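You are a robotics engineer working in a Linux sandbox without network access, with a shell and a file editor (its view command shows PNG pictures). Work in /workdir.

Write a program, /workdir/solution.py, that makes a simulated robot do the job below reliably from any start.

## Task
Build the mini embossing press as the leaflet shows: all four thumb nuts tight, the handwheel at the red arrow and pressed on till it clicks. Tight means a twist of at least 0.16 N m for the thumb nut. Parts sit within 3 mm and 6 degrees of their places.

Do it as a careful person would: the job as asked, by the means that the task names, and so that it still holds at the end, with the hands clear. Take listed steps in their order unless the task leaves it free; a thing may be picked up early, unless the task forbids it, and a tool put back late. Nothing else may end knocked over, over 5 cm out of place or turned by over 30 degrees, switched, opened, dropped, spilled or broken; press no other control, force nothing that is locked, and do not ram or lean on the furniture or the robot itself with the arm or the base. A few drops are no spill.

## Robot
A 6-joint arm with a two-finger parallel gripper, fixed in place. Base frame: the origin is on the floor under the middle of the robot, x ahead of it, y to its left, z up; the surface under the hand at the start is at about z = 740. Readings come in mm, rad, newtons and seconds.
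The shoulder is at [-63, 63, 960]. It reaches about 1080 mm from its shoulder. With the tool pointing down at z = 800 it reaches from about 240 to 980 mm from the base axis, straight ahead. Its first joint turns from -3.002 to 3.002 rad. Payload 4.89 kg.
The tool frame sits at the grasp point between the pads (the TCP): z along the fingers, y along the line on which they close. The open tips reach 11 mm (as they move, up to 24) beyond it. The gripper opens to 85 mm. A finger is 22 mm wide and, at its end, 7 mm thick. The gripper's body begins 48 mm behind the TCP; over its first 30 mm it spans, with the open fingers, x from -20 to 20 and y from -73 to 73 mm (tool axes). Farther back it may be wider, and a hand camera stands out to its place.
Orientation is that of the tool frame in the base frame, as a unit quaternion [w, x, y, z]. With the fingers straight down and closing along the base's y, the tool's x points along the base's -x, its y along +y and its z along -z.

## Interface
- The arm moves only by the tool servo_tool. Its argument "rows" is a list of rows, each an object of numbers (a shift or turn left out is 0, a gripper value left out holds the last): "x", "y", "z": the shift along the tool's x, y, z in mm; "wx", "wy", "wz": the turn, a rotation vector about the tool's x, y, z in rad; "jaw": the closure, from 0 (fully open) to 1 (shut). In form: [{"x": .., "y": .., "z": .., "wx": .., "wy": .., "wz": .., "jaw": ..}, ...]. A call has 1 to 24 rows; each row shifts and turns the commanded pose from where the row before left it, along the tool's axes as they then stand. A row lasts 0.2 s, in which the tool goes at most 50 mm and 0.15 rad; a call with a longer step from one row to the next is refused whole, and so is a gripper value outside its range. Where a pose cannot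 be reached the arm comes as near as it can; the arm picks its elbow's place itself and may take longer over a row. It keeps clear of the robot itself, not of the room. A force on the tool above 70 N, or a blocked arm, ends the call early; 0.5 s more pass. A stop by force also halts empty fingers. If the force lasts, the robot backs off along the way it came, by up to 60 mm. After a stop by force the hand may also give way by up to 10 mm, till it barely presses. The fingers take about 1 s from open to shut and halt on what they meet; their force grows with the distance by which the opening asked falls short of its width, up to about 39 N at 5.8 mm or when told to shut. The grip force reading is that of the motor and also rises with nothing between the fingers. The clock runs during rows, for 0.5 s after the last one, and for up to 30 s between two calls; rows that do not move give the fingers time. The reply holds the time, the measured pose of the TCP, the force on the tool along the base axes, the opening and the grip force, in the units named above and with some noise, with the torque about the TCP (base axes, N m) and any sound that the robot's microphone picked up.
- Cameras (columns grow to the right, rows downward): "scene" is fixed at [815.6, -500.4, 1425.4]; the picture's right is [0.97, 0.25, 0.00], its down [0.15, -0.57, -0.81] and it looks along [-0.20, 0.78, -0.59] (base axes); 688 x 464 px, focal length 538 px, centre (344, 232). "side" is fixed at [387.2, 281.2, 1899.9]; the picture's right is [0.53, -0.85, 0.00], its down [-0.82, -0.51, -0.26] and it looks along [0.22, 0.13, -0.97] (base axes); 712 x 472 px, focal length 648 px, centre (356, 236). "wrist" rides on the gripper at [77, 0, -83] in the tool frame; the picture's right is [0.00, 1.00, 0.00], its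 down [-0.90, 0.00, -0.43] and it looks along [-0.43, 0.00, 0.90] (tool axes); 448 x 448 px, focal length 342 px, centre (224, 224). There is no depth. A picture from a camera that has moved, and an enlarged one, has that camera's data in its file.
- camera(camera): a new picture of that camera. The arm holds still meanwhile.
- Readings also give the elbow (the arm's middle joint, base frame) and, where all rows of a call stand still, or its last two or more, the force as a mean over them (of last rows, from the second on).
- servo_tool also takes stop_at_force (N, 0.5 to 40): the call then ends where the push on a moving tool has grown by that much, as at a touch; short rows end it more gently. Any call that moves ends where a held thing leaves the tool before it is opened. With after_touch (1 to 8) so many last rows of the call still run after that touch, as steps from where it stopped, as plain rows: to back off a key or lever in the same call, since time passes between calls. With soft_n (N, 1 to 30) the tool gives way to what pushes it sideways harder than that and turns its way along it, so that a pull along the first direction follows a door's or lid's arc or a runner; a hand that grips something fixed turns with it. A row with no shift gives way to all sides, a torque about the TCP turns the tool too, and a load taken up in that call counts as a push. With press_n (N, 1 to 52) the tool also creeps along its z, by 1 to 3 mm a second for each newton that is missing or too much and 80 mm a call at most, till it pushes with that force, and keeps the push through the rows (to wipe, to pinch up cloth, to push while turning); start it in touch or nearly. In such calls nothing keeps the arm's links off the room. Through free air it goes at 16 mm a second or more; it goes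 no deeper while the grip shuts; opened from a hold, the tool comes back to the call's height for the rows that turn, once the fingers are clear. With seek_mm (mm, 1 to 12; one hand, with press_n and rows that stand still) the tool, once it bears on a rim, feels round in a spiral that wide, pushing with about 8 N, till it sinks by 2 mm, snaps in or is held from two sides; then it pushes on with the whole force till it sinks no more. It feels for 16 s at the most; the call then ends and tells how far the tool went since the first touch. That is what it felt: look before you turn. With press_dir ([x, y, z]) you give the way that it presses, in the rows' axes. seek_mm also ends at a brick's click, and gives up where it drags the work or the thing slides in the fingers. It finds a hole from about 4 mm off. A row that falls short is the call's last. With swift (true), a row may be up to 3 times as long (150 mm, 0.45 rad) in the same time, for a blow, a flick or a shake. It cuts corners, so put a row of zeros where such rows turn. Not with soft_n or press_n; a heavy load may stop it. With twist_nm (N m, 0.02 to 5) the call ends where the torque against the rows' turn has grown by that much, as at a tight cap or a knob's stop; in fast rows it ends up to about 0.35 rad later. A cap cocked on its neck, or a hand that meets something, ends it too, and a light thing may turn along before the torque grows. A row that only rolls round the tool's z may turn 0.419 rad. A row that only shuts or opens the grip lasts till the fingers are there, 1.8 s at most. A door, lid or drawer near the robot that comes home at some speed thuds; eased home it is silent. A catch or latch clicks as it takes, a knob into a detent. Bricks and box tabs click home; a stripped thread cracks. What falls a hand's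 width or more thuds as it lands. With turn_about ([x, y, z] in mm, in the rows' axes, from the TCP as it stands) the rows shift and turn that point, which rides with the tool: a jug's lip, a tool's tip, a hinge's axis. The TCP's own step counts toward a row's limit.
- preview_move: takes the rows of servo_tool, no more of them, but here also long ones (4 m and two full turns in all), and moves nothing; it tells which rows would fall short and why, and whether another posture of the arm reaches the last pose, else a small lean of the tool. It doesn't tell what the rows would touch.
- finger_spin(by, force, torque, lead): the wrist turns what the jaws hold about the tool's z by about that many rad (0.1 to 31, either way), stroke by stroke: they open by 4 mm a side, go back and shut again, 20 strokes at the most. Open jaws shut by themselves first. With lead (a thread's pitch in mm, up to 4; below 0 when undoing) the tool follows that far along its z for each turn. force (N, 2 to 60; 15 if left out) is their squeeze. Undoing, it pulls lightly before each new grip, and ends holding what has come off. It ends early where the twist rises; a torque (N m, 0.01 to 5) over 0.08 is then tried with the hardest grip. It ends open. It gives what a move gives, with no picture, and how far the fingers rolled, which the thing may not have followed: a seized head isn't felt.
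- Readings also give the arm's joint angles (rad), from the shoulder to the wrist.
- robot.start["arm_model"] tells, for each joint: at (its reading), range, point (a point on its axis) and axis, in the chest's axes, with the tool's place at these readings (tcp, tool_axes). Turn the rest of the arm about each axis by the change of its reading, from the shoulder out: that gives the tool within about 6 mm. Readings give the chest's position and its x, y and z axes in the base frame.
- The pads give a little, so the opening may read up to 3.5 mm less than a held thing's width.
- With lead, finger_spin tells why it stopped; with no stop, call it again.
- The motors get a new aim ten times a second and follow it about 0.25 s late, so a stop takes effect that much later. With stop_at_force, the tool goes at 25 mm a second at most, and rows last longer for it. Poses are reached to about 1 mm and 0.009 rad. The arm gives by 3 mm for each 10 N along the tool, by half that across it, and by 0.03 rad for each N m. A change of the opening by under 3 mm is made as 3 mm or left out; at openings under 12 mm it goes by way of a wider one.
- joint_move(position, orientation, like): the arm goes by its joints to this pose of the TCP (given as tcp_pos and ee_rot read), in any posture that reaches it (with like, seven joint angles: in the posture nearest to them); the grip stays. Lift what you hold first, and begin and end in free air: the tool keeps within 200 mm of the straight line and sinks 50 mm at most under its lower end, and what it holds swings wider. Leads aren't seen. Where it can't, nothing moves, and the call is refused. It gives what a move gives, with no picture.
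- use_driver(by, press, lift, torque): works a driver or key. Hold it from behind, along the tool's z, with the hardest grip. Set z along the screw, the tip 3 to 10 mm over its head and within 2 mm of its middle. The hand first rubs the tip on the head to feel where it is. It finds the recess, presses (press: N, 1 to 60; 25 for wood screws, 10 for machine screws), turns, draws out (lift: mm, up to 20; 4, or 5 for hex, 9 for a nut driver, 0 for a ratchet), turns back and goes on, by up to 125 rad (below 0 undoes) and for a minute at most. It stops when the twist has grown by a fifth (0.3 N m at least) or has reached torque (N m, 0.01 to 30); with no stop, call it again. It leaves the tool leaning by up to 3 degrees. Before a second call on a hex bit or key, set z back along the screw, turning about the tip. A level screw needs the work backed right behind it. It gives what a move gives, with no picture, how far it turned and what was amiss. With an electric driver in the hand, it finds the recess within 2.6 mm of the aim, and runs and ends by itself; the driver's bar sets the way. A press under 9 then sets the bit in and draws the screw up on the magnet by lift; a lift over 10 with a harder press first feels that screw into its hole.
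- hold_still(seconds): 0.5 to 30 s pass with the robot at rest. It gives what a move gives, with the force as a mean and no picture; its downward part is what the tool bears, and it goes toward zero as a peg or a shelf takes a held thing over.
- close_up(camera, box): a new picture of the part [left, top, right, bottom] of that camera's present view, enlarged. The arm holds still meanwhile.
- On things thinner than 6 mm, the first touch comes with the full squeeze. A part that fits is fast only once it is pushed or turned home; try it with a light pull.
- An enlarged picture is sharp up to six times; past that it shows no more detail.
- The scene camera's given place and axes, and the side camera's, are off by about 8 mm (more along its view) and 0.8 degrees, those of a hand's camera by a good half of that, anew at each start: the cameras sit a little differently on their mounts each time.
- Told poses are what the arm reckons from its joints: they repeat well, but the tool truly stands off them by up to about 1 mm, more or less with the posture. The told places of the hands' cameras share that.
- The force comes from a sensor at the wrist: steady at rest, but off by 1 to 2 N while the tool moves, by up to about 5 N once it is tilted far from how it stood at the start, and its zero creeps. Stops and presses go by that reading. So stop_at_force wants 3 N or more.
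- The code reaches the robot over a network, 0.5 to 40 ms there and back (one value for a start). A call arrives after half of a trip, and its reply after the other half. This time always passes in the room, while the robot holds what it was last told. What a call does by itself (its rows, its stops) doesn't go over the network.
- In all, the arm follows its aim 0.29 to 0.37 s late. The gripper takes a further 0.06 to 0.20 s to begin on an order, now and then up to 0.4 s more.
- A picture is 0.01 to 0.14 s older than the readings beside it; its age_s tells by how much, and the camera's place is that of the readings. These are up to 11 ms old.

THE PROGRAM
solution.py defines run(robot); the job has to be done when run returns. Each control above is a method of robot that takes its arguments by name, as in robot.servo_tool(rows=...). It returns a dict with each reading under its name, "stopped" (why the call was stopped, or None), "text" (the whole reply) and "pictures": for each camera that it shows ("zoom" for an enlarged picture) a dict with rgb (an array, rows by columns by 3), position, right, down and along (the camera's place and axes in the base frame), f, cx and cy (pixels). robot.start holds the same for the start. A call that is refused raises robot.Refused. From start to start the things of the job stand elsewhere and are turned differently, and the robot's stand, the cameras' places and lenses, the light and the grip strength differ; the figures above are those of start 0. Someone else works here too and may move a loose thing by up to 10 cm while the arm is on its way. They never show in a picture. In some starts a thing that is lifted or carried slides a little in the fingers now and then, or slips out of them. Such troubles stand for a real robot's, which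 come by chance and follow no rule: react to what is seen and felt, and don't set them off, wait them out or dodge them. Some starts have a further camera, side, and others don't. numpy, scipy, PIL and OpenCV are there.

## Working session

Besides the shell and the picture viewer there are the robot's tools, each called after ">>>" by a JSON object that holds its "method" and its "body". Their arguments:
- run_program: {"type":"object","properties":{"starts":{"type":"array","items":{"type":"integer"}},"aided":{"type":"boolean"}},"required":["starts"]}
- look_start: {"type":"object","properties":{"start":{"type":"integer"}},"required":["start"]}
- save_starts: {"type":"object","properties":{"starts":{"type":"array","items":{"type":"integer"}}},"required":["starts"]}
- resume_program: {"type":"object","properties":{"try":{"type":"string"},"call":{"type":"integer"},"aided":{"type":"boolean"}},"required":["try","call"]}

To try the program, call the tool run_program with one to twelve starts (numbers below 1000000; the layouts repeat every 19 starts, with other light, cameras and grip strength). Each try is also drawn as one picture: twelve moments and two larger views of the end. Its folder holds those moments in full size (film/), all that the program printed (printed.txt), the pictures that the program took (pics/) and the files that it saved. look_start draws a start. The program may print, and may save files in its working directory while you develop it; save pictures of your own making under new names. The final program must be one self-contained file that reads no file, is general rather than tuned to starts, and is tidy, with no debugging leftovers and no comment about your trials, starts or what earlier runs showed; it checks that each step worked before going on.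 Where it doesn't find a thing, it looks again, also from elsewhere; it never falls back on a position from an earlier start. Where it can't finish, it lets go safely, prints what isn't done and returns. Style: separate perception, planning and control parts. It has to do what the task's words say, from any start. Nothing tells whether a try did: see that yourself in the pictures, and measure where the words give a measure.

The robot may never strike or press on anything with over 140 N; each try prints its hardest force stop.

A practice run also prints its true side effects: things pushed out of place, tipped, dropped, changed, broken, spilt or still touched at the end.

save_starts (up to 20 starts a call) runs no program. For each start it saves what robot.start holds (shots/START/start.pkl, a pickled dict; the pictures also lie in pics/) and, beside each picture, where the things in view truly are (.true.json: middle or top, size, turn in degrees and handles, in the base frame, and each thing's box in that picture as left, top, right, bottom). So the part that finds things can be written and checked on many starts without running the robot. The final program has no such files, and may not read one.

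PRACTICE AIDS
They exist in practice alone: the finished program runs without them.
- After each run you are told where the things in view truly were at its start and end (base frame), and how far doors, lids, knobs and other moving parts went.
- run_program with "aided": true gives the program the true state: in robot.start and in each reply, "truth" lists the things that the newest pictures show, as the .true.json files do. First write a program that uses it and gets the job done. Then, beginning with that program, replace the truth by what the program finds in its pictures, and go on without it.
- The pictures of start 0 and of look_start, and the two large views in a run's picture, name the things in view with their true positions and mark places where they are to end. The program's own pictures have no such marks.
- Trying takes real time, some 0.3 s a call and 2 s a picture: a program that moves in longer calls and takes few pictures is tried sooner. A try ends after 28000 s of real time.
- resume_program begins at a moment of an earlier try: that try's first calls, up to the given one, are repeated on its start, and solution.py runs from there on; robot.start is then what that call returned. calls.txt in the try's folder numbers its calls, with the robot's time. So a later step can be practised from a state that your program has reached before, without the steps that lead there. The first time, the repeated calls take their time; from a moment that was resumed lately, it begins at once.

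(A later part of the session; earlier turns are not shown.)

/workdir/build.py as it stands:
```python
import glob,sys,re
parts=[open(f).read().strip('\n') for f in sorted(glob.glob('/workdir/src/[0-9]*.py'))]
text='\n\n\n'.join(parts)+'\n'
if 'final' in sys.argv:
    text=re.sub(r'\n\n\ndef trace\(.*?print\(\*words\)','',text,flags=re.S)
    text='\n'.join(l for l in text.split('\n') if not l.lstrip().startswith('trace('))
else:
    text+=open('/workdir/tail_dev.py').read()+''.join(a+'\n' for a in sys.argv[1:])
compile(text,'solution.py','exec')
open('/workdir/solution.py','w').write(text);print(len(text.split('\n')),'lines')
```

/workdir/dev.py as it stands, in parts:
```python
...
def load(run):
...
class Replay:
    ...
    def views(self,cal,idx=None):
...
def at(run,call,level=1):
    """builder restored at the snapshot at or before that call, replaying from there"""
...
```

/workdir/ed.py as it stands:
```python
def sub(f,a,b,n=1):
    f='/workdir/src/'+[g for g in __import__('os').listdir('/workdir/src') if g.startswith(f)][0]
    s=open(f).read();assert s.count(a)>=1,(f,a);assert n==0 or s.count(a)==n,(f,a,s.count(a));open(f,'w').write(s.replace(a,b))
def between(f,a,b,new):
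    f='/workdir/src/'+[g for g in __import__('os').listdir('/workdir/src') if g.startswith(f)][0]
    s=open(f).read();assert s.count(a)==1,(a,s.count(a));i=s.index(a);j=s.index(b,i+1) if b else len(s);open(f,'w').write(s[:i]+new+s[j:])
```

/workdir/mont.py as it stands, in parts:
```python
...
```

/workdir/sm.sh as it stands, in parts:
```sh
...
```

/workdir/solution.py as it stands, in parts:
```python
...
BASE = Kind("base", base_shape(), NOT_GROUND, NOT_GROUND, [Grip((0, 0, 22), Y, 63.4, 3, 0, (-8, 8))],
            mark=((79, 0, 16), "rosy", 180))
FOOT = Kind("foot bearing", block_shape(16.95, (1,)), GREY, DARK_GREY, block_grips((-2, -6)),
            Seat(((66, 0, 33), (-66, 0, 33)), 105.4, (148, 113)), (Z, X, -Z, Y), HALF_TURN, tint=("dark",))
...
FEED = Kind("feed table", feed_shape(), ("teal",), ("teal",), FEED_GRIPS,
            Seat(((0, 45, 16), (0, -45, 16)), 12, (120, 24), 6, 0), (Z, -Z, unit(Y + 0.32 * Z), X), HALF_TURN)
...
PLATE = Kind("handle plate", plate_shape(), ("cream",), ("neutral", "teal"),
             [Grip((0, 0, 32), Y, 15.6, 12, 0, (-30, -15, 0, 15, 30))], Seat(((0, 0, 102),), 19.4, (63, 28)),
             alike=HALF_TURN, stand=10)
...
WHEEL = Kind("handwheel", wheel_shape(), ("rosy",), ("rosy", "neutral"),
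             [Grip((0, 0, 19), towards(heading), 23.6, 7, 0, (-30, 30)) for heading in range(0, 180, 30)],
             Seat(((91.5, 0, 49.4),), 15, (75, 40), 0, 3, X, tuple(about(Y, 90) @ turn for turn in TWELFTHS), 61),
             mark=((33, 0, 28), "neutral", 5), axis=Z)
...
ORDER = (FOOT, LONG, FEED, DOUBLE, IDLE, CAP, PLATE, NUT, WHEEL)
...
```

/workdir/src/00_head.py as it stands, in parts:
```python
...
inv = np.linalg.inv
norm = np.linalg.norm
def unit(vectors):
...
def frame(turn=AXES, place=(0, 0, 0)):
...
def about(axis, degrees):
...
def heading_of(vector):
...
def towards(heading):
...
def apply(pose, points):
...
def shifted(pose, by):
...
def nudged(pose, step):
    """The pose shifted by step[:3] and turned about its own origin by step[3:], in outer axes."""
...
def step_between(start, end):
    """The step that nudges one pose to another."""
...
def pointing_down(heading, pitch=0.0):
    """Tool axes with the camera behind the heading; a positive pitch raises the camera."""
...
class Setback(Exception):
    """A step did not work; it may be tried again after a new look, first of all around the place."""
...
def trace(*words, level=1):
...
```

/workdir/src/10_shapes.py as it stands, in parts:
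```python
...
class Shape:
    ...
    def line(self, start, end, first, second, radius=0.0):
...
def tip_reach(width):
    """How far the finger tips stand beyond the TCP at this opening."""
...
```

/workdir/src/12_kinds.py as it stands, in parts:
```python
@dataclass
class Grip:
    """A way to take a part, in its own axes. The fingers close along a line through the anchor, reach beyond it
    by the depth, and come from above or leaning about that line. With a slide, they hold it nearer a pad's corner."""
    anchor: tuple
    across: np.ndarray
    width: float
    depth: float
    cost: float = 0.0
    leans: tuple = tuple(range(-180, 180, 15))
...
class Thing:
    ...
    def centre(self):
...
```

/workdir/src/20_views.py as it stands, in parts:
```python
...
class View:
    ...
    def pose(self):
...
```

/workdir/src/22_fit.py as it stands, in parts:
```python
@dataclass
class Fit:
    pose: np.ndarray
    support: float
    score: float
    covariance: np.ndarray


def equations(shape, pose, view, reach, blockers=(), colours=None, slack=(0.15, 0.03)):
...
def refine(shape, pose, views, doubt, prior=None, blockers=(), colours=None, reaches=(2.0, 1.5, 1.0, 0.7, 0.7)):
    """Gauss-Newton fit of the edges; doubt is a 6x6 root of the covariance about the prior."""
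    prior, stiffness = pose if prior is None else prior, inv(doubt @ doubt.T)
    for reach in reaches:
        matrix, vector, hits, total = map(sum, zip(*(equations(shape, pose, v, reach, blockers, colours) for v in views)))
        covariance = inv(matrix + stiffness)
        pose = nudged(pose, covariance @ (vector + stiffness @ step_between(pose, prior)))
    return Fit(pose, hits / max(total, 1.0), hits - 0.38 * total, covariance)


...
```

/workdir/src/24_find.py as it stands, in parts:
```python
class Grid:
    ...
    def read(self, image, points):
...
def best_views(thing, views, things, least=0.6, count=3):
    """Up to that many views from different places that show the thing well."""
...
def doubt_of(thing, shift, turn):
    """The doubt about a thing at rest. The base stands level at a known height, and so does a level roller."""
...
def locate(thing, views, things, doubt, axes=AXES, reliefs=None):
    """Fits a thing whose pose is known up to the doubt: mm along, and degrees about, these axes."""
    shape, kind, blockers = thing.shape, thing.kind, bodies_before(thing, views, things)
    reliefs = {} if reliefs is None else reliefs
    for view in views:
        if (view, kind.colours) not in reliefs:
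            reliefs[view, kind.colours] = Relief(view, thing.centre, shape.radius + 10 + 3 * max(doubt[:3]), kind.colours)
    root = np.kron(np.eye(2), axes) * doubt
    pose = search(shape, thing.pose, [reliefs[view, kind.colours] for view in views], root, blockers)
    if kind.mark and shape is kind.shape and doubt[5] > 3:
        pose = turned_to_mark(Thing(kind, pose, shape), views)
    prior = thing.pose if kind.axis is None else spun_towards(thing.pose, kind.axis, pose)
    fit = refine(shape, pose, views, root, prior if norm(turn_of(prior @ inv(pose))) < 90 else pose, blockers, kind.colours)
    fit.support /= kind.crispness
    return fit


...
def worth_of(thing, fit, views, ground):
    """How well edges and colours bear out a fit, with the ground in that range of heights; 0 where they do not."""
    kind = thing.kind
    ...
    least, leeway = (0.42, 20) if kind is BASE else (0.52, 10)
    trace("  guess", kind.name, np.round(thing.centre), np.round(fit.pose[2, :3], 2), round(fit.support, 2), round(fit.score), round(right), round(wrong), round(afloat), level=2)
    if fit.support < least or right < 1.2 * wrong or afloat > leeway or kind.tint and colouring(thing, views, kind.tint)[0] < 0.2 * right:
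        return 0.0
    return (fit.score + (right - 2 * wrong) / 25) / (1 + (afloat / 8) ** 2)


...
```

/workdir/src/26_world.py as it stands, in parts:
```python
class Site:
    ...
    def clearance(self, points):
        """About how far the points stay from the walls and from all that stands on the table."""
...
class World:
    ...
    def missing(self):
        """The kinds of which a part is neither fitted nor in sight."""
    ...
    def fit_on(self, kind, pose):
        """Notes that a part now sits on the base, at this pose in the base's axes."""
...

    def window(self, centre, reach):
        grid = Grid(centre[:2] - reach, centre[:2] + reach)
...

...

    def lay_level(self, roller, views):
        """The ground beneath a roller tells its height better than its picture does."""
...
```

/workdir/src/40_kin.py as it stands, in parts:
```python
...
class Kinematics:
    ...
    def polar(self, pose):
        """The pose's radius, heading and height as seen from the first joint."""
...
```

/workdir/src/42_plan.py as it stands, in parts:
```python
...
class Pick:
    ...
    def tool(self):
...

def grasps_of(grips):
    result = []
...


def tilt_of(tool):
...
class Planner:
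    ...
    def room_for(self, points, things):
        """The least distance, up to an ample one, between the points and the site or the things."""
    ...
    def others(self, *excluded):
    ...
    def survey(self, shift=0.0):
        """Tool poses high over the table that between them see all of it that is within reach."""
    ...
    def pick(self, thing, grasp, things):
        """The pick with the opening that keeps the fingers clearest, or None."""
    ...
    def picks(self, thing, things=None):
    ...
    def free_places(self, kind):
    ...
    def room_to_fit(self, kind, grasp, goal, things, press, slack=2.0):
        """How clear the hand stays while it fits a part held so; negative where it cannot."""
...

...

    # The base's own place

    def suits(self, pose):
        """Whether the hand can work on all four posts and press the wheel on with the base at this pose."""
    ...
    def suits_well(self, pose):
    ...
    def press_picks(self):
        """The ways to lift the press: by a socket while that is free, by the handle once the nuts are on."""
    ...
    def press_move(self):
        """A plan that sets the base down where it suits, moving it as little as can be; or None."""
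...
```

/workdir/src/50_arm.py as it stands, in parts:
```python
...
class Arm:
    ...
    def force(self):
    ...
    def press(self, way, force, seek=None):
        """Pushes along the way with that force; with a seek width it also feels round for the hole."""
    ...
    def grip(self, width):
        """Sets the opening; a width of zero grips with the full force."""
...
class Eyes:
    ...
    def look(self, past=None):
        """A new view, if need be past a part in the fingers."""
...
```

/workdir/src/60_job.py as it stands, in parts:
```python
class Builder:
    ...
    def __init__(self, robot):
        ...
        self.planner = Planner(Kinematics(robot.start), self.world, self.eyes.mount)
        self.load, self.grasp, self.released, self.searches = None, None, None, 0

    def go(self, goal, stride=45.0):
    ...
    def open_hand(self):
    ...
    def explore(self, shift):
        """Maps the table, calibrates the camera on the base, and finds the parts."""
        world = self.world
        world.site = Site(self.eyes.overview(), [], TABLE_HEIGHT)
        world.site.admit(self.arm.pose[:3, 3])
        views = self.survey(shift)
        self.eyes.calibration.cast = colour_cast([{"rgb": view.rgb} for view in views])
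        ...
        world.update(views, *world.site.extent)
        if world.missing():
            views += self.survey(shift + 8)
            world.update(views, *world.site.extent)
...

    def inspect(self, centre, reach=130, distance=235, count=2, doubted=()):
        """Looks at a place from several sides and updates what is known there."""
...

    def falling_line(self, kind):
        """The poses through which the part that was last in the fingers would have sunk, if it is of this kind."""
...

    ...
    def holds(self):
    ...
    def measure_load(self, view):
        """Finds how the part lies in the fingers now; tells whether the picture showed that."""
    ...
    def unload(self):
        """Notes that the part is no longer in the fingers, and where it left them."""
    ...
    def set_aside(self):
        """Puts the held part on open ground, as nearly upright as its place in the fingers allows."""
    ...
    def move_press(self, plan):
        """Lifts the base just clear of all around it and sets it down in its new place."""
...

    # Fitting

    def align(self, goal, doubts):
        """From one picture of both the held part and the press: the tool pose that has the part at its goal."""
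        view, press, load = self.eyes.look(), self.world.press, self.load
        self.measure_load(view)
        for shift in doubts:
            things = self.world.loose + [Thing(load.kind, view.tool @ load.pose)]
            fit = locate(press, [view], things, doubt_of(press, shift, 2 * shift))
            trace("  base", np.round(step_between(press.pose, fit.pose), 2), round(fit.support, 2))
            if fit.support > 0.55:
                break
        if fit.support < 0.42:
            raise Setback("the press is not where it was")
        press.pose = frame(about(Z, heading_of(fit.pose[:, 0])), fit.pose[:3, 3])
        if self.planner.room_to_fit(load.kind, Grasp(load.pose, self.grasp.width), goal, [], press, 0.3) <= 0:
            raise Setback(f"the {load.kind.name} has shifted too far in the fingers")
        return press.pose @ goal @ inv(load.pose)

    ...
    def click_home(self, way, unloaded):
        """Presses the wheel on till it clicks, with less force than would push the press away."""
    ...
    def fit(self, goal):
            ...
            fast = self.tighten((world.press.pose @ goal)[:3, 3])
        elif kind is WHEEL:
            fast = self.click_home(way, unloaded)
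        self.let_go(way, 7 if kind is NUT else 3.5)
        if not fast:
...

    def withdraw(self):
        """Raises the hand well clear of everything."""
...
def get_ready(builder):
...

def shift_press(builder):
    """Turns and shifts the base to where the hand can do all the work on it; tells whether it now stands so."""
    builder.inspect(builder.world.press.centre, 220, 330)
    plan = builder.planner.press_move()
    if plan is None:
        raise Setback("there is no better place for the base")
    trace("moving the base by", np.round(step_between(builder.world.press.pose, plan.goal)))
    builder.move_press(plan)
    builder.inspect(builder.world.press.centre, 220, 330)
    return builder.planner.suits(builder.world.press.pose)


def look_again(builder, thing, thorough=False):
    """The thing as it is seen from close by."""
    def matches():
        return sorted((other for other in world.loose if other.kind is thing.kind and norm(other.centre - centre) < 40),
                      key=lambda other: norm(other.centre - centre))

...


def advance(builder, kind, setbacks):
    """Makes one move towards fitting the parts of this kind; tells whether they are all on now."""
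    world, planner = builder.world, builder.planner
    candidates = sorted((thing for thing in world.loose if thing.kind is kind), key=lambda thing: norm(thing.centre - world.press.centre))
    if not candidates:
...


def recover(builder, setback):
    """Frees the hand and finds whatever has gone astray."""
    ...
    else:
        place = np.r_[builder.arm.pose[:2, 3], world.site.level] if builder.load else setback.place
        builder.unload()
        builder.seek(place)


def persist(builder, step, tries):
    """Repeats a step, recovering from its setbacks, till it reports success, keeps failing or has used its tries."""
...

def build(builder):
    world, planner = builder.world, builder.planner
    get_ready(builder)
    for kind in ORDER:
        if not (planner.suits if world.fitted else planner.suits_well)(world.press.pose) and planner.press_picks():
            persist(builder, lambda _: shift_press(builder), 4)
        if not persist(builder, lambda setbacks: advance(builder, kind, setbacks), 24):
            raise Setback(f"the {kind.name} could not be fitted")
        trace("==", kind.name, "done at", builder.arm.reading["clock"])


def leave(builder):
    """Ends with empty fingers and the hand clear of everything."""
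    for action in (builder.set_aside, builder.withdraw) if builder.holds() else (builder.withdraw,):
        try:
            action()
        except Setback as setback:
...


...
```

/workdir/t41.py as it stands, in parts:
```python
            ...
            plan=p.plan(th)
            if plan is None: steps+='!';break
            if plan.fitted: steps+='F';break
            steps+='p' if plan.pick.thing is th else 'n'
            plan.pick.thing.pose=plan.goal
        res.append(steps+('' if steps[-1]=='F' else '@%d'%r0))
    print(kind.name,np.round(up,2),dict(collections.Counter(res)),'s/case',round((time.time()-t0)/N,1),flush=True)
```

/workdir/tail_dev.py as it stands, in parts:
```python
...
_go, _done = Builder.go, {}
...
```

```bash
cd /workdir && python - <<'E'
from ed import *
sub('22','''class Fit:
    pose: np.ndarray
    support: float
    score: float
    covariance: np.ndarray
''','''class Fit:
    """A fitted pose, the length of the edges that should show, and the share of it that does."""
    pose: np.ndarray
    covariance: np.ndarray
    length: float
    support: float
''')
sub('22','return Fit(pose, hits / max(total, 1.0), hits - 0.38 * total, covariance)','return Fit(pose, covariance, total, hits / max(total, 1.0))')
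sub('24','''    fit.support /= kind.crispness
''','''    fit.support /= kind.crispness
''')
sub('24','''    return (fit.score + (right - 2 * wrong) / 25) / (1 + (afloat / 8) ** 2)''','''    edges = fit.length * (fit.support * kind.crispness - 0.38)
    return (edges + (right - 2 * wrong) / 25) / (1 + (afloat / 8) ** 2)''')
sub('24','round(fit.support, 2), round(fit.score), ','round(fit.support, 2), round(fit.length), ')
sub('60','''            trace("  base", np.round(step_between(press.pose, fit.pose), 2), round(fit.support, 2))''','''            trace("  base", round(fit.length), np.round(step_between(press.pose, fit.pose), 2), round(fit.support, 2))''')
E
grep -n "score" src/*.py | head; cat > t44.py <<'E'
from dev import *
import dev,re
for run in sys.argv[1:]:
    d=pickle.load(open(f'runs/{run}/log.pkl','rb'));S=d['snaps'];del d
    k=[c for c,s in sorted(S.items()) if len(s['fitted'])==10][-1]
    b,r=at(run,k,0);w=b.world
    calls=sorted({int(m) for m in re.findall(r'\[(\d+)\]\s+base \[',open(f'runs/{run}/trace.txt').read()) if k<int(m)<k+30})
    g=grasps_of(PLATE.grips);out=[]
    for c in calls:
        v=r.views(b.eyes.calibration,[c-1])[c-1]
        best=None
        for gg in g:
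            held=Thing(PLATE,v.tool@gg.hold)
            if held.pose[2,2]>.99: best=held
        best.pose=locate(best,[v],[],(3,1,3,2,5,2),v.tool[:3,:3]).pose
        f=locate(w.press,[v],[best],doubt_of(w.press,.6,1.2));out.append((round(f.length),round(f.support,2),np.round(np.sqrt(np.diag(f.covariance))[[0,1,5]],2).tolist(),np.round(step_between(w.press.pose,f.pose)[[0,1,5]],1).tolist()))
    print(run,out)
E
python t44.py 026_start20 026_start25 026_start27 026_start31 026_start33 026_start34 027_start103 027_start102 2>&1 | sed 's/np.float64//g'
```

```text
src/22_fit.py:107:            scores = sum(relief.rate(line, pose, poses, blur) for relief, line in zip(reliefs, lines) if len(line.points))
src/22_fit.py:108:            best = steps[np.argsort(toll * np.square(steps @ whiten.T).sum(1) - scores)[:24]]
026_start20 [(218, (0.89), [0.17, 0.16, 0.07], [-0.0, -0.0, -0.1]), (307, (0.88), [0.16, 0.16, 0.06], [0.1, -0.2, -0.1])]
026_start25 [(178, (0.9), [0.19, 0.17, 0.07], [-0.3, 0.2, 0.1]), (274, (0.9), [0.16, 0.16, 0.05], [-0.3, 0.2, 0.0])]
026_start27 [(158, (0.91), [0.22, 0.19, 0.07], [0.1, 0.2, 0.0]), (272, (0.92), [0.16, 0.16, 0.05], [0.2, 0.2, -0.0]), (271, (0.89), [0.16, 0.16, 0.05], [0.0, 0.1, -0.0])]
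026_start31 [(163, (0.71), [0.18, 0.26, 0.08], [-0.3, -0.3, 0.1]), (263, (0.82), [0.16, 0.16, 0.06], [-0.0, -0.2, 0.1]), (177, (0.8), [0.17, 0.16, 0.08], [0.1, -0.1, -0.1])]
026_start33 [(177, (0.89), [0.19, 0.17, 0.07], [-0.0, -0.1, -0.0]), (303, (0.88), [0.16, 0.16, 0.06], [0.0, 0.1, -0.1]), (309, (0.86), [0.16, 0.16, 0.06], [-0.1, -0.2, -0.0]), (280, (0.87), [0.16, 0.16, 0.06], [-0.1, -0.2, -0.1])]
026_start34 [(39, (0.65), [0.24, 0.24, 0.12], [0.3, -0.1, -0.0]), (303, (0.9), [0.16, 0.16, 0.06], [0.2, -0.3, -0.1])]
027_start103 [(25, (0.28), [0.42, 0.47, 0.18], [-0.0, 0.0, -0.1]), (291, (0.89), [0.16, 0.16, 0.06], [0.7, -0.1, 0.1]), (244, (0.87), [0.16, 0.16, 0.06], [0.6, -0.0, 0.2])]
027_start102 [(169, (0.86), [0.19, 0.21, 0.07], [-0.0, 0.4, 0.1]), (272, (0.74), [0.16, 0.17, 0.06], [-0.2, 0.1, 0.0])]
```

```bash
cd /workdir && python - <<'E'
from ed import *
between('60','    def align(self, goal, doubts):','        if self.planner.room_to_fit(load.kind, Grasp','''    def align(self, goal, doubts):
        """From one picture of both the held part and the press: the tool pose that has the part at its goal."""
        view, press, load = self.eyes.look(), self.world.press, self.load
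        self.measure_load(view)
        things = self.world.loose + [Thing(load.kind, view.tool @ load.pose)]
        fits = (locate(press, [view], things, doubt_of(press, shift, 2 * shift)) for shift in doubts)
        fit = next(fits)
        trace("  base", round(fit.length), np.round(step_between(press.pose, fit.pose), 2), round(fit.support, 2))
        if fit.length > 100:
            if fit.support < 0.55:
                fit = next((wider for wider in fits if wider.support > 0.62 and wider.length > 100), fit)
                trace("  base wider", round(fit.length), np.round(step_between(press.pose, fit.pose), 2), round(fit.support, 2))
            if fit.support < 0.42:
                raise Setback("the press is not where it was")
            press.pose = frame(about(Z, heading_of(fit.pose[:, 0])), fit.pose[:3, 3])
''')

# ---- strokes
sub('42','''def grasps_of(grips):''','''@dataclass
class Stroke:
    """A push with shut fingers from a tool pose along a run, up to a force."""
    start: np.ndarray
    run: np.ndarray
    force: float


def grasps_of(grips):''')
sub('42','''    # The base's own place
''','''    # Pushing with shut fingers

    def stroke(self, tip, run, pushed, things, force):
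        """The most upright stroke that takes the finger tips from that point along the run; or None."""
        for pitch, heading in itertools.product((0, 20, -20, 40, 55), range(0, 360, 45)):
            turn = pointing_down(heading_of(pushed.pose[:, 0]) + heading, pitch)
            start = frame(turn, tip - tip_reach(0) * turn[:, 2] + 11 * abs(turn[2, 0]) * Z)
            if (self.clearance([shifted(start, height * Z) for height in (0, 20, 40)], 0, things + [pushed]) > 1.5
                    and self.clearance([shifted(start, share * run) for share in (0.3, 0.6, 1)], 0, things) > 1):
                return Stroke(start, run, force)
        return None

    def shoves(self, thing):
        """Strokes that push a part along its ground, first of all those after which it can be taken."""
        things, points, rated = self.others(thing), apply(thing.pose, thing.shape.skin), []
        lowest = points[:, 2].min()
        for way, distance in itertools.product(map(towards, range(0, 360, 30)), (25, 70)):
            if min(self.room_for(points + share * distance * way + 4 * Z, things) for share in (0.3, 0.6, 1)) > 0:
                back = ((thing.centre - points) @ way).max()
                strokes = (self.stroke(np.r_[(thing.centre - (back + gap) * way)[:2], height], (gap - 9 + distance) * way, thing, things, 7)
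                           for height in (lowest + 4, thing.centre[2]) for gap in (15, 40))
                stroke, moved = next(filter(None, strokes), None), Thing(thing.kind, shifted(thing.pose, distance * way))
                if stroke and self.world.site.grid.read(self.world.site.area, moved.centre + 40 * way):
                    cost = min([pick.cost for pick in self.picks(moved, things)] + [50])
                    rated.append((cost + self.kinematics.polar(moved.pose)[0] / 100, stroke))
        return [stroke for _, stroke in sorted(rated, key=lambda pair: pair[0])]

    def seating(self, table, pieces):
        """A stroke that presses on the high end of a cocked feed table; or None."""
        tips = apply(table.pose, [(x, y, 56) for x in (-26, 26) for y in (-12, 12)])
        tips = tips[np.argsort(-tips[:, 2] - 0.1 * norm(tips - self.world.press.centre, axis=1))]
        return next(filter(None, (self.stroke(tip, -22 * Z, table, pieces, 14) for tip in tips[:2])), None)

    # The base's own place
''')
sub('26','''    def lay_level(self''','''    def cocked_tables(self, views):
        """Yields each fitted feed table that the views show off its seat, as it is now, with all other pieces."""
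        pieces = self.pieces
        for table in pieces[len(self.loose):]:
            shown = best_views(table, views, pieces, 0.25) if table.kind is FEED else []
            if shown:
                fit = locate(table, shown, pieces, (2, 2, 4, 3, 6, 2), table.pose[:3, :3])
                shift = apply(fit.pose, table.shape.hull) - apply(table.pose, table.shape.hull)
                trace("  table", len(shown), np.round(step_between(table.pose, fit.pose), 1), round(norm(shift, axis=1).max(), 1), round(fit.support, 2))
                if fit.support > 0.5 and shift[:, 2].max() > 2.5:
                    yield Thing(FEED, fit.pose), [piece for piece in pieces if piece is not table]

    def lay_level(self''')
sub('60','''    # Fitting
''','''    # Pushing

    def push(self, stroke):
        arm = self.arm
        self.open_hand()
        self.go(shifted(stroke.start, 40 * Z))
        arm.grip(0)
        if arm.line(stroke.start, 4.5, stop_at_force=5):
            arm.line(shifted(stroke.start, stroke.run), 2.5, stop_at_force=stroke.force)
            arm.line(shifted(arm.aim, -8 * unit(stroke.run)), 4, settle=0)
        arm.line(shifted(arm.aim, 50 * Z), 8, stop_at_force=14)

    def tables_sit(self):
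        """Whether the feed tables still sit well. One that a falling part has cocked is pressed home again."""
        world = self.world
        views = self.inspect(world.press.centre, 130, 290, 3)
        for table, pieces in world.cocked_tables(views):
            stroke = self.planner.seating(table, pieces)
            if stroke:
                self.push(stroke)
            return False
        return True

    # Fitting
''')
sub('60','''        if world.missing():
            views = self.survey(5.0''','''        if world.missing() or world.press_lost:
            views = self.survey(5.0''')
sub('60','''        self.load, self.grasp, self.released, self.searches = None, None, None, 0
''','''        self.load, self.grasp, self.released = None, None, None
        self.searches, self.drops = 0, 0
''')
sub('60','''        elif kind is WHEEL:
            fast = self.click_home(way, unloaded)
''','''        elif kind is WHEEL and not self.click_home(way, unloaded):
            if arm.line(shifted(arm.aim, kind.seat.looks[1] * way), 2, stop_at_force=12):
                raise Setback("the handwheel does not click")
''')
between('60','def shift_press(builder):','def look_again','''def shift_press(builder):
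    """Turns and shifts the base to where the hand can do all the work on it; tells whether it now stands so."""
    world, planner = builder.world, builder.planner
    builder.inspect_press()
    if planner.suits_well(world.press.pose):
        return True
    plan = planner.press_move()
    if plan is None:
        raise Setback("there is no better place for the base")
    trace("moving the base by", np.round(step_between(world.press.pose, plan.goal)))
    builder.move_press(plan)
    builder.inspect_press()
    return planner.suits(world.press.pose)


''')
sub('60','''    def falling_line(self''','''    def inspect_press(self, count=2):
        views = self.inspect(self.world.press.centre, 220, 330, count)
        if self.world.press_lost:
            raise Setback("the press is not where it was", self.world.press.centre)
        return views

    def falling_line(self''')
sub('60','''        world = self.world
        views = self.inspect(world.press.centre, 130, 290, 3)
        for table, pieces in world.cocked_tables(views):
''','''        for table, pieces in self.world.cocked_tables(self.inspect_press(3)):
''')
sub('60','''    candidates = sorted((thing''','''    if world.press_lost:
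        builder.inspect_press()
    candidates = sorted((thing''')
sub('60','''    if plan is None:
        raise Setback(f"there is no way to take the {kind.name}")
''','''    if plan is None:
        for stroke in (planner.shoves(thing) * 3)[setbacks // 2:][:setbacks > 0]:
            trace("shove", kind.name, np.round(thing.centre), np.round(stroke.run), "tilt", round(tilt_of(stroke.start)))
            builder.push(stroke)
        raise Setback(f"the {kind.name} cannot be taken as it lies", thing.centre)
''')
sub('60','''        place = np.r_[builder.arm.pose[:2, 3], world.site.level] if builder.load else setback.place
        builder.unload()
''','''        place = np.r_[builder.arm.pose[:2, 3], world.site.level] if builder.load else setback.place
        builder.drops += builder.load is not None
        builder.unload()
''')
between('60','def build(builder):','def leave','''def build(builder):
    world, planner = builder.world, builder.planner
    get_ready(builder)
    for kind in ORDER:
        drops = builder.drops
        if not (planner.suits if world.fitted else planner.suits_well)(world.press.pose) and planner.press_picks():
            persist(builder, lambda _: shift_press(builder), 4)
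        if not persist(builder, lambda setbacks: advance(builder, kind, setbacks), 30):
            raise Setback(f"the {kind.name} could not be fitted")
        trace("==", kind.name, "done at", builder.arm.reading["clock"])
        if kind is ORDER[-1] or builder.drops > drops and not planner.free_places(FEED):
            if not persist(builder, lambda _: builder.tables_sit(), 4):
                print("A feed table may not sit as it should.")


''')
E
sed -i 's/recheck|hold \\\[|base \\\[/recheck|hold \\[|base [0-9]|  table/' sm.sh; grep -n "recheck" sm.sh
cat > t45.py <<'E'
from dev import *
import dev
for run,c,kind in (('027_start100',150,FOOT),('027_start101',456,FEED)):
    b,r=at(run,c,1);w,p=b.world,b.planner
    th=min((t for t in w.loose if t.kind is kind),key=lambda t:abs(t.pose[2,2]))
    t=time.time();plan=p.plan(th);print(run,th.centre,plan and (plan.pick.grasp.width,tilt_of(plan.pick.tool),plan.goal[:3,3]),time.time()-t)
    t=time.time();print([(np.round(s.run[:2]),round(tilt_of(s.start))) for s in p.shoves(th)],time.time()-t)
for run,c,ks in (('027_start105',405,range(394,402)),('027_start105',485,range(474,482)),('027_start102',286,range(275,283))):
    b,r=at(run,c,1);w,p=b.world,b.planner
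    vs=list(r.views(b.eyes.calibration,ks).values());print(len(vs))
    for t,pieces in w.cocked_tables(vs):
        s=p.seating(t,pieces);print(s and (apply(inv(w.press.pose),s.start[:3,3]),tilt_of(s.start)))
E
python t45.py
```

```text
7:/recheck|hold \[|base [0-9]|  table/ && !/sits/{s=$NF+0; if (s<0.6) print; next}
027_start100 [581.46 473.79 771.78] (33.9, np.float64(20.984179506468788), array([480.  , 304.  , 748.12])) 2.98934268951416
[] 1.461942434310913
027_start101 [1044.48   34.78  760.99] (7, np.float64(24.012511485360143), array([919.8 , -94.74, 751.63])) 1.4428176879882812
[(array([-66., -38.]), 55), (array([-38., -66.]), 40), (array([-27., -16.]), 55), (array([-27.,  15.]), 40), (array([-16., -27.]), 40), (array([-28.,  48.]), 40), (array([ -0., -76.]), 20), (array([ -0., -31.]), 20), (array([ 0., 31.]), 20), (array([ 16., -27.]), 20), (array([16., 27.]), 20), (array([ 27., -16.]), 20), (array([27., 15.]), 20), (array([31.,  0.]), 20), (array([ 38., -66.]), 20), (array([38., 66.]), 20), (array([ 66., -38.]), 20), (array([66., 38.]), 20), (array([76.,  0.]), 20)] 3.843071699142456
3
  table 3 [-6.5 -7.1  6.4 -8.8  7.3  0.4] 16.3 0.84
(array([ 24.2 , -57.22, 106.83]), np.float64(0.0))
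  table 3 [-0.4 -0.6  0.4 -0.5 -0.6  0.4] 1.4 0.8
3
  table 3 [-5.7 -7.1  6.9 -8.9  6.9 -0.8] 16.8 0.81
None
  table 3 [-0.3 -0.5  0.5 -0.4  0.   0.3] 0.9 0.82
3
  table 3 [ 0.1 -0.5  0.2 -0.2 -0.4  0.4] 0.8 0.8
  table 3 [-0.7 -0.7  5.3 -4.6  7.   0. ] 15.2 0.82
(array([ 18.73, -56.68, 105.  ]), np.float64(0.0))
```

```bash
cd /workdir && python - <<'E'
from ed import *
between('42','    def seating(self',"    # The base's own place",'')
between('26','    def cocked_tables(self','    def lay_level(self','''    def cocked_tables(self, views):
        """The fitted feed tables that the views show off their seats, each with the pose that it has now."""
        pieces, result = self.pieces, []
        for part, piece in zip(self.fitted, pieces[len(self.loose) + 1:]):
            shown = best_views(piece, views, pieces, 0.25) if part.kind is FEED else []
            if shown:
                fit = locate(piece, shown, pieces, (3, 2, 4, 3, 6, 2), piece.pose[:3, :3])
                rise = (apply(fit.pose, part.shape.hull) - apply(piece.pose, part.shape.hull))[:, 2].max()
                trace("  table", len(shown), np.round(step_between(piece.pose, fit.pose), 1), round(rise, 1), round(fit.support, 2))
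                if fit.support > 0.55 and rise > 3:
                    result.append((part, fit.pose))
        return result

''')
sub('26','''    def window(self''','''    def loosen(self, part, pose):
        """Notes that a fitted part has come loose and lies at this pose."""
        others, self.fitted, self.press.shape = [other for other in self.fitted if other is not part], [], BASE.shape
        for other in others:
            self.fit_on(other.kind, other.pose)
        self.loose.append(Thing(part.kind, pose))

    def window(self''')
between('60','    def tables_sit(self):','    # Fitting','')
between('60','def build(builder):','def leave','''def fit_all(builder, kind):
    if not persist(builder, lambda setbacks: advance(builder, kind, setbacks), 30):
        raise Setback(f"the {kind.name} could not be fitted")
    trace("==", kind.name, "done at", builder.arm.reading["clock"])


def review(builder):
    """A part that falls on a feed table may cock it; such a table counts as loose again."""
    for part, pose in builder.world.cocked_tables(builder.inspect_press(3)):
        print("A feed table has left its seat.")
        builder.world.loosen(part, pose)
    return True


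def build(builder):
    world, planner = builder.world, builder.planner
    get_ready(builder)
    for kind in ORDER:
        drops = builder.drops
        if not (planner.suits if world.fitted else planner.suits_well)(world.press.pose) and planner.press_picks():
            persist(builder, lambda _: shift_press(builder), 4)
        fit_all(builder, kind)
        if kind is ORDER[-1] or builder.drops > drops and not planner.free_places(FEED):
            persist(builder, lambda _: review(builder), 3)
            if planner.free_places(FEED) and not planner.free_places(PLATE):
                raise Setback("a feed table is out of reach beneath the plate")
            if planner.free_places(FEED):
                fit_all(builder, FEED)


''')
sub('60','''        for stroke in (planner.shoves(thing) * 3)[setbacks // 2:][:setbacks > 0]:
            trace("shove", kind.name, np.round(thing.centre), np.round(stroke.run), "tilt", round(tilt_of(stroke.start)))
            builder.push(stroke)
''','''        strokes = planner.shoves(thing) if setbacks else []
        if strokes:
            trace("shove", kind.name, np.round(thing.centre), np.round(strokes[setbacks // 2 % len(strokes)].run))
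            builder.push(strokes[setbacks // 2 % len(strokes)])
''')
E
cat > t45.py <<'E'
from dev import *
import dev
b,r=at('027_start100',150,1);w,p=b.world,b.planner
th=min((t for t in w.loose if t.kind is FOOT),key=lambda t:abs(t.pose[2,2]));pts=apply(th.pose,th.shape.skin)
print([[round(float(p.room_for(pts+d*towards(h)+4*Z,p.others(th))),1) for d in (0,8,16,25)] for h in range(0,360,30)])
for run,c,ks in (('027_start105',405,range(394,402)),('027_start102',286,range(275,283))):
    b,r=at(run,c,1);w,p=b.world,b.planner
    vs=list(r.views(b.eyes.calibration,ks).values());print(len(vs))
    for t,pose in w.cocked_tables(vs):
        w.loose=[t for t in w.loose if norm(t.centre-w.press.centre)>100]
        w.loosen(t,pose);plan=p.plan(w.loose[-1]);print(plan and (plan.fitted,plan.pick.grasp.width,tilt_of(plan.pick.tool),plan.cost))
E
python t45.py
```

```text
[[1.6, -3.1, -1.9, -1.9], [1.6, -1.1, -1.6, -1.4], [1.6, -0.7, -2.5, -1.0], [1.6, 3.4, 1.9, -0.2], [1.6, 4.7, -1.3, -0.8], [1.6, 4.7, 3.5, -2.1], [1.6, 4.7, 3.3, -2.2], [1.6, 4.3, 4.7, 2.8], [1.6, 3.5, 3.5, 3.6], [1.6, 2.3, 1.3, -0.1], [1.6, 1.5, -0.5, -2.1], [1.6, -0.1, -1.2, -1.9]]
3
  table 3 [-6.7 -7.3  6.3 -8.9  7.5  0.4] 16.4 0.84
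  table 3 [-0.4 -0.6  0.4 -0.5 -0.6  0.4] 0.8 0.8
(True, 6, np.float64(12.604514058862824), np.float64(6.6083102121948105))
3
  table 3 [ 0.1 -0.5  0.2 -0.2 -0.4  0.4] 0.7 0.8
  table 3 [-0.7 -0.7  5.3 -4.6  7.   0. ] 12.8 0.82
(True, 51.9, np.float64(8.44616804878377), np.float64(4.3511155882099395))
```

```bash
cd /workdir && python - <<'E'
from ed import *
sub('42','map(towards, range(0, 360, 30)), (25, 70))','map(towards, range(0, 360, 30)), (14, 30, 70))')
E
cat >> tail_dev.py <<'E'
LAB = None   # (names, repeats): only pick, carry and drop these
_build = build
def build(builder):
    if not LAB:
        return _build(builder)
    world, planner = builder.world, builder.planner
    get_ready(builder)
    if not planner.suits_well(world.press.pose):
        persist(builder, lambda _: shift_press(builder), 4)
    for name in LAB[0]:
        kind = next(k for k in ORDER if name in k.name)
        for n in range(LAB[1]):
            def step(setbacks):
                for key in [k for k in _done if k != "rng"]: del _done[key]
                try:
                    return advance(builder, kind, setbacks)
                except Setback as s:
                    if "for the test" not in str(s): raise
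                    recover(builder, s)
                    return True
            ok = persist(builder, step, 12)
            print("LAB", name, n, ok)
            if not ok:
                if builder.holds(): builder.set_aside()
                break
LOSE = None  # seed: the believed pose of the press is upset after each stage
_fit_all = fit_all
def fit_all(builder, kind):
    _fit_all(builder, kind)
    if LOSE and kind is not WHEEL:
        rng = _done.setdefault("rng2", np.random.default_rng(LOSE + int(abs(builder.eyes.first["position"][0]) * 10)))
        builder.withdraw()
        step = np.r_[rng.uniform(5, 100) * towards(rng.uniform(0, 360)), 0, 0, rng.uniform(-25, 25)]
        trace("LOSE", np.round(builder.world.press.pose[:3, 3]), round(heading_of(builder.world.press.pose[:, 0])), "by", np.round(step))
        builder.world.press.pose = nudged(builder.world.press.pose, step)
        persist(builder, lambda _: builder.inspect_press(), 4)
        trace("FOUND", np.round(builder.world.press.pose[:3, 3]), round(heading_of(builder.world.press.pose[:, 0])))
E
sed -i 's/for key in \[k for k in _done if k != "rng"\]/for key in [k for k in _done if not isinstance(k, str)]/' tail_dev.py
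python build.py 'DROPS=(1,1.0,None,(0.0,0.75))' 'LAB=(("wheel","plate","nut","idle"),4)'
```

```text
2552 lines
```

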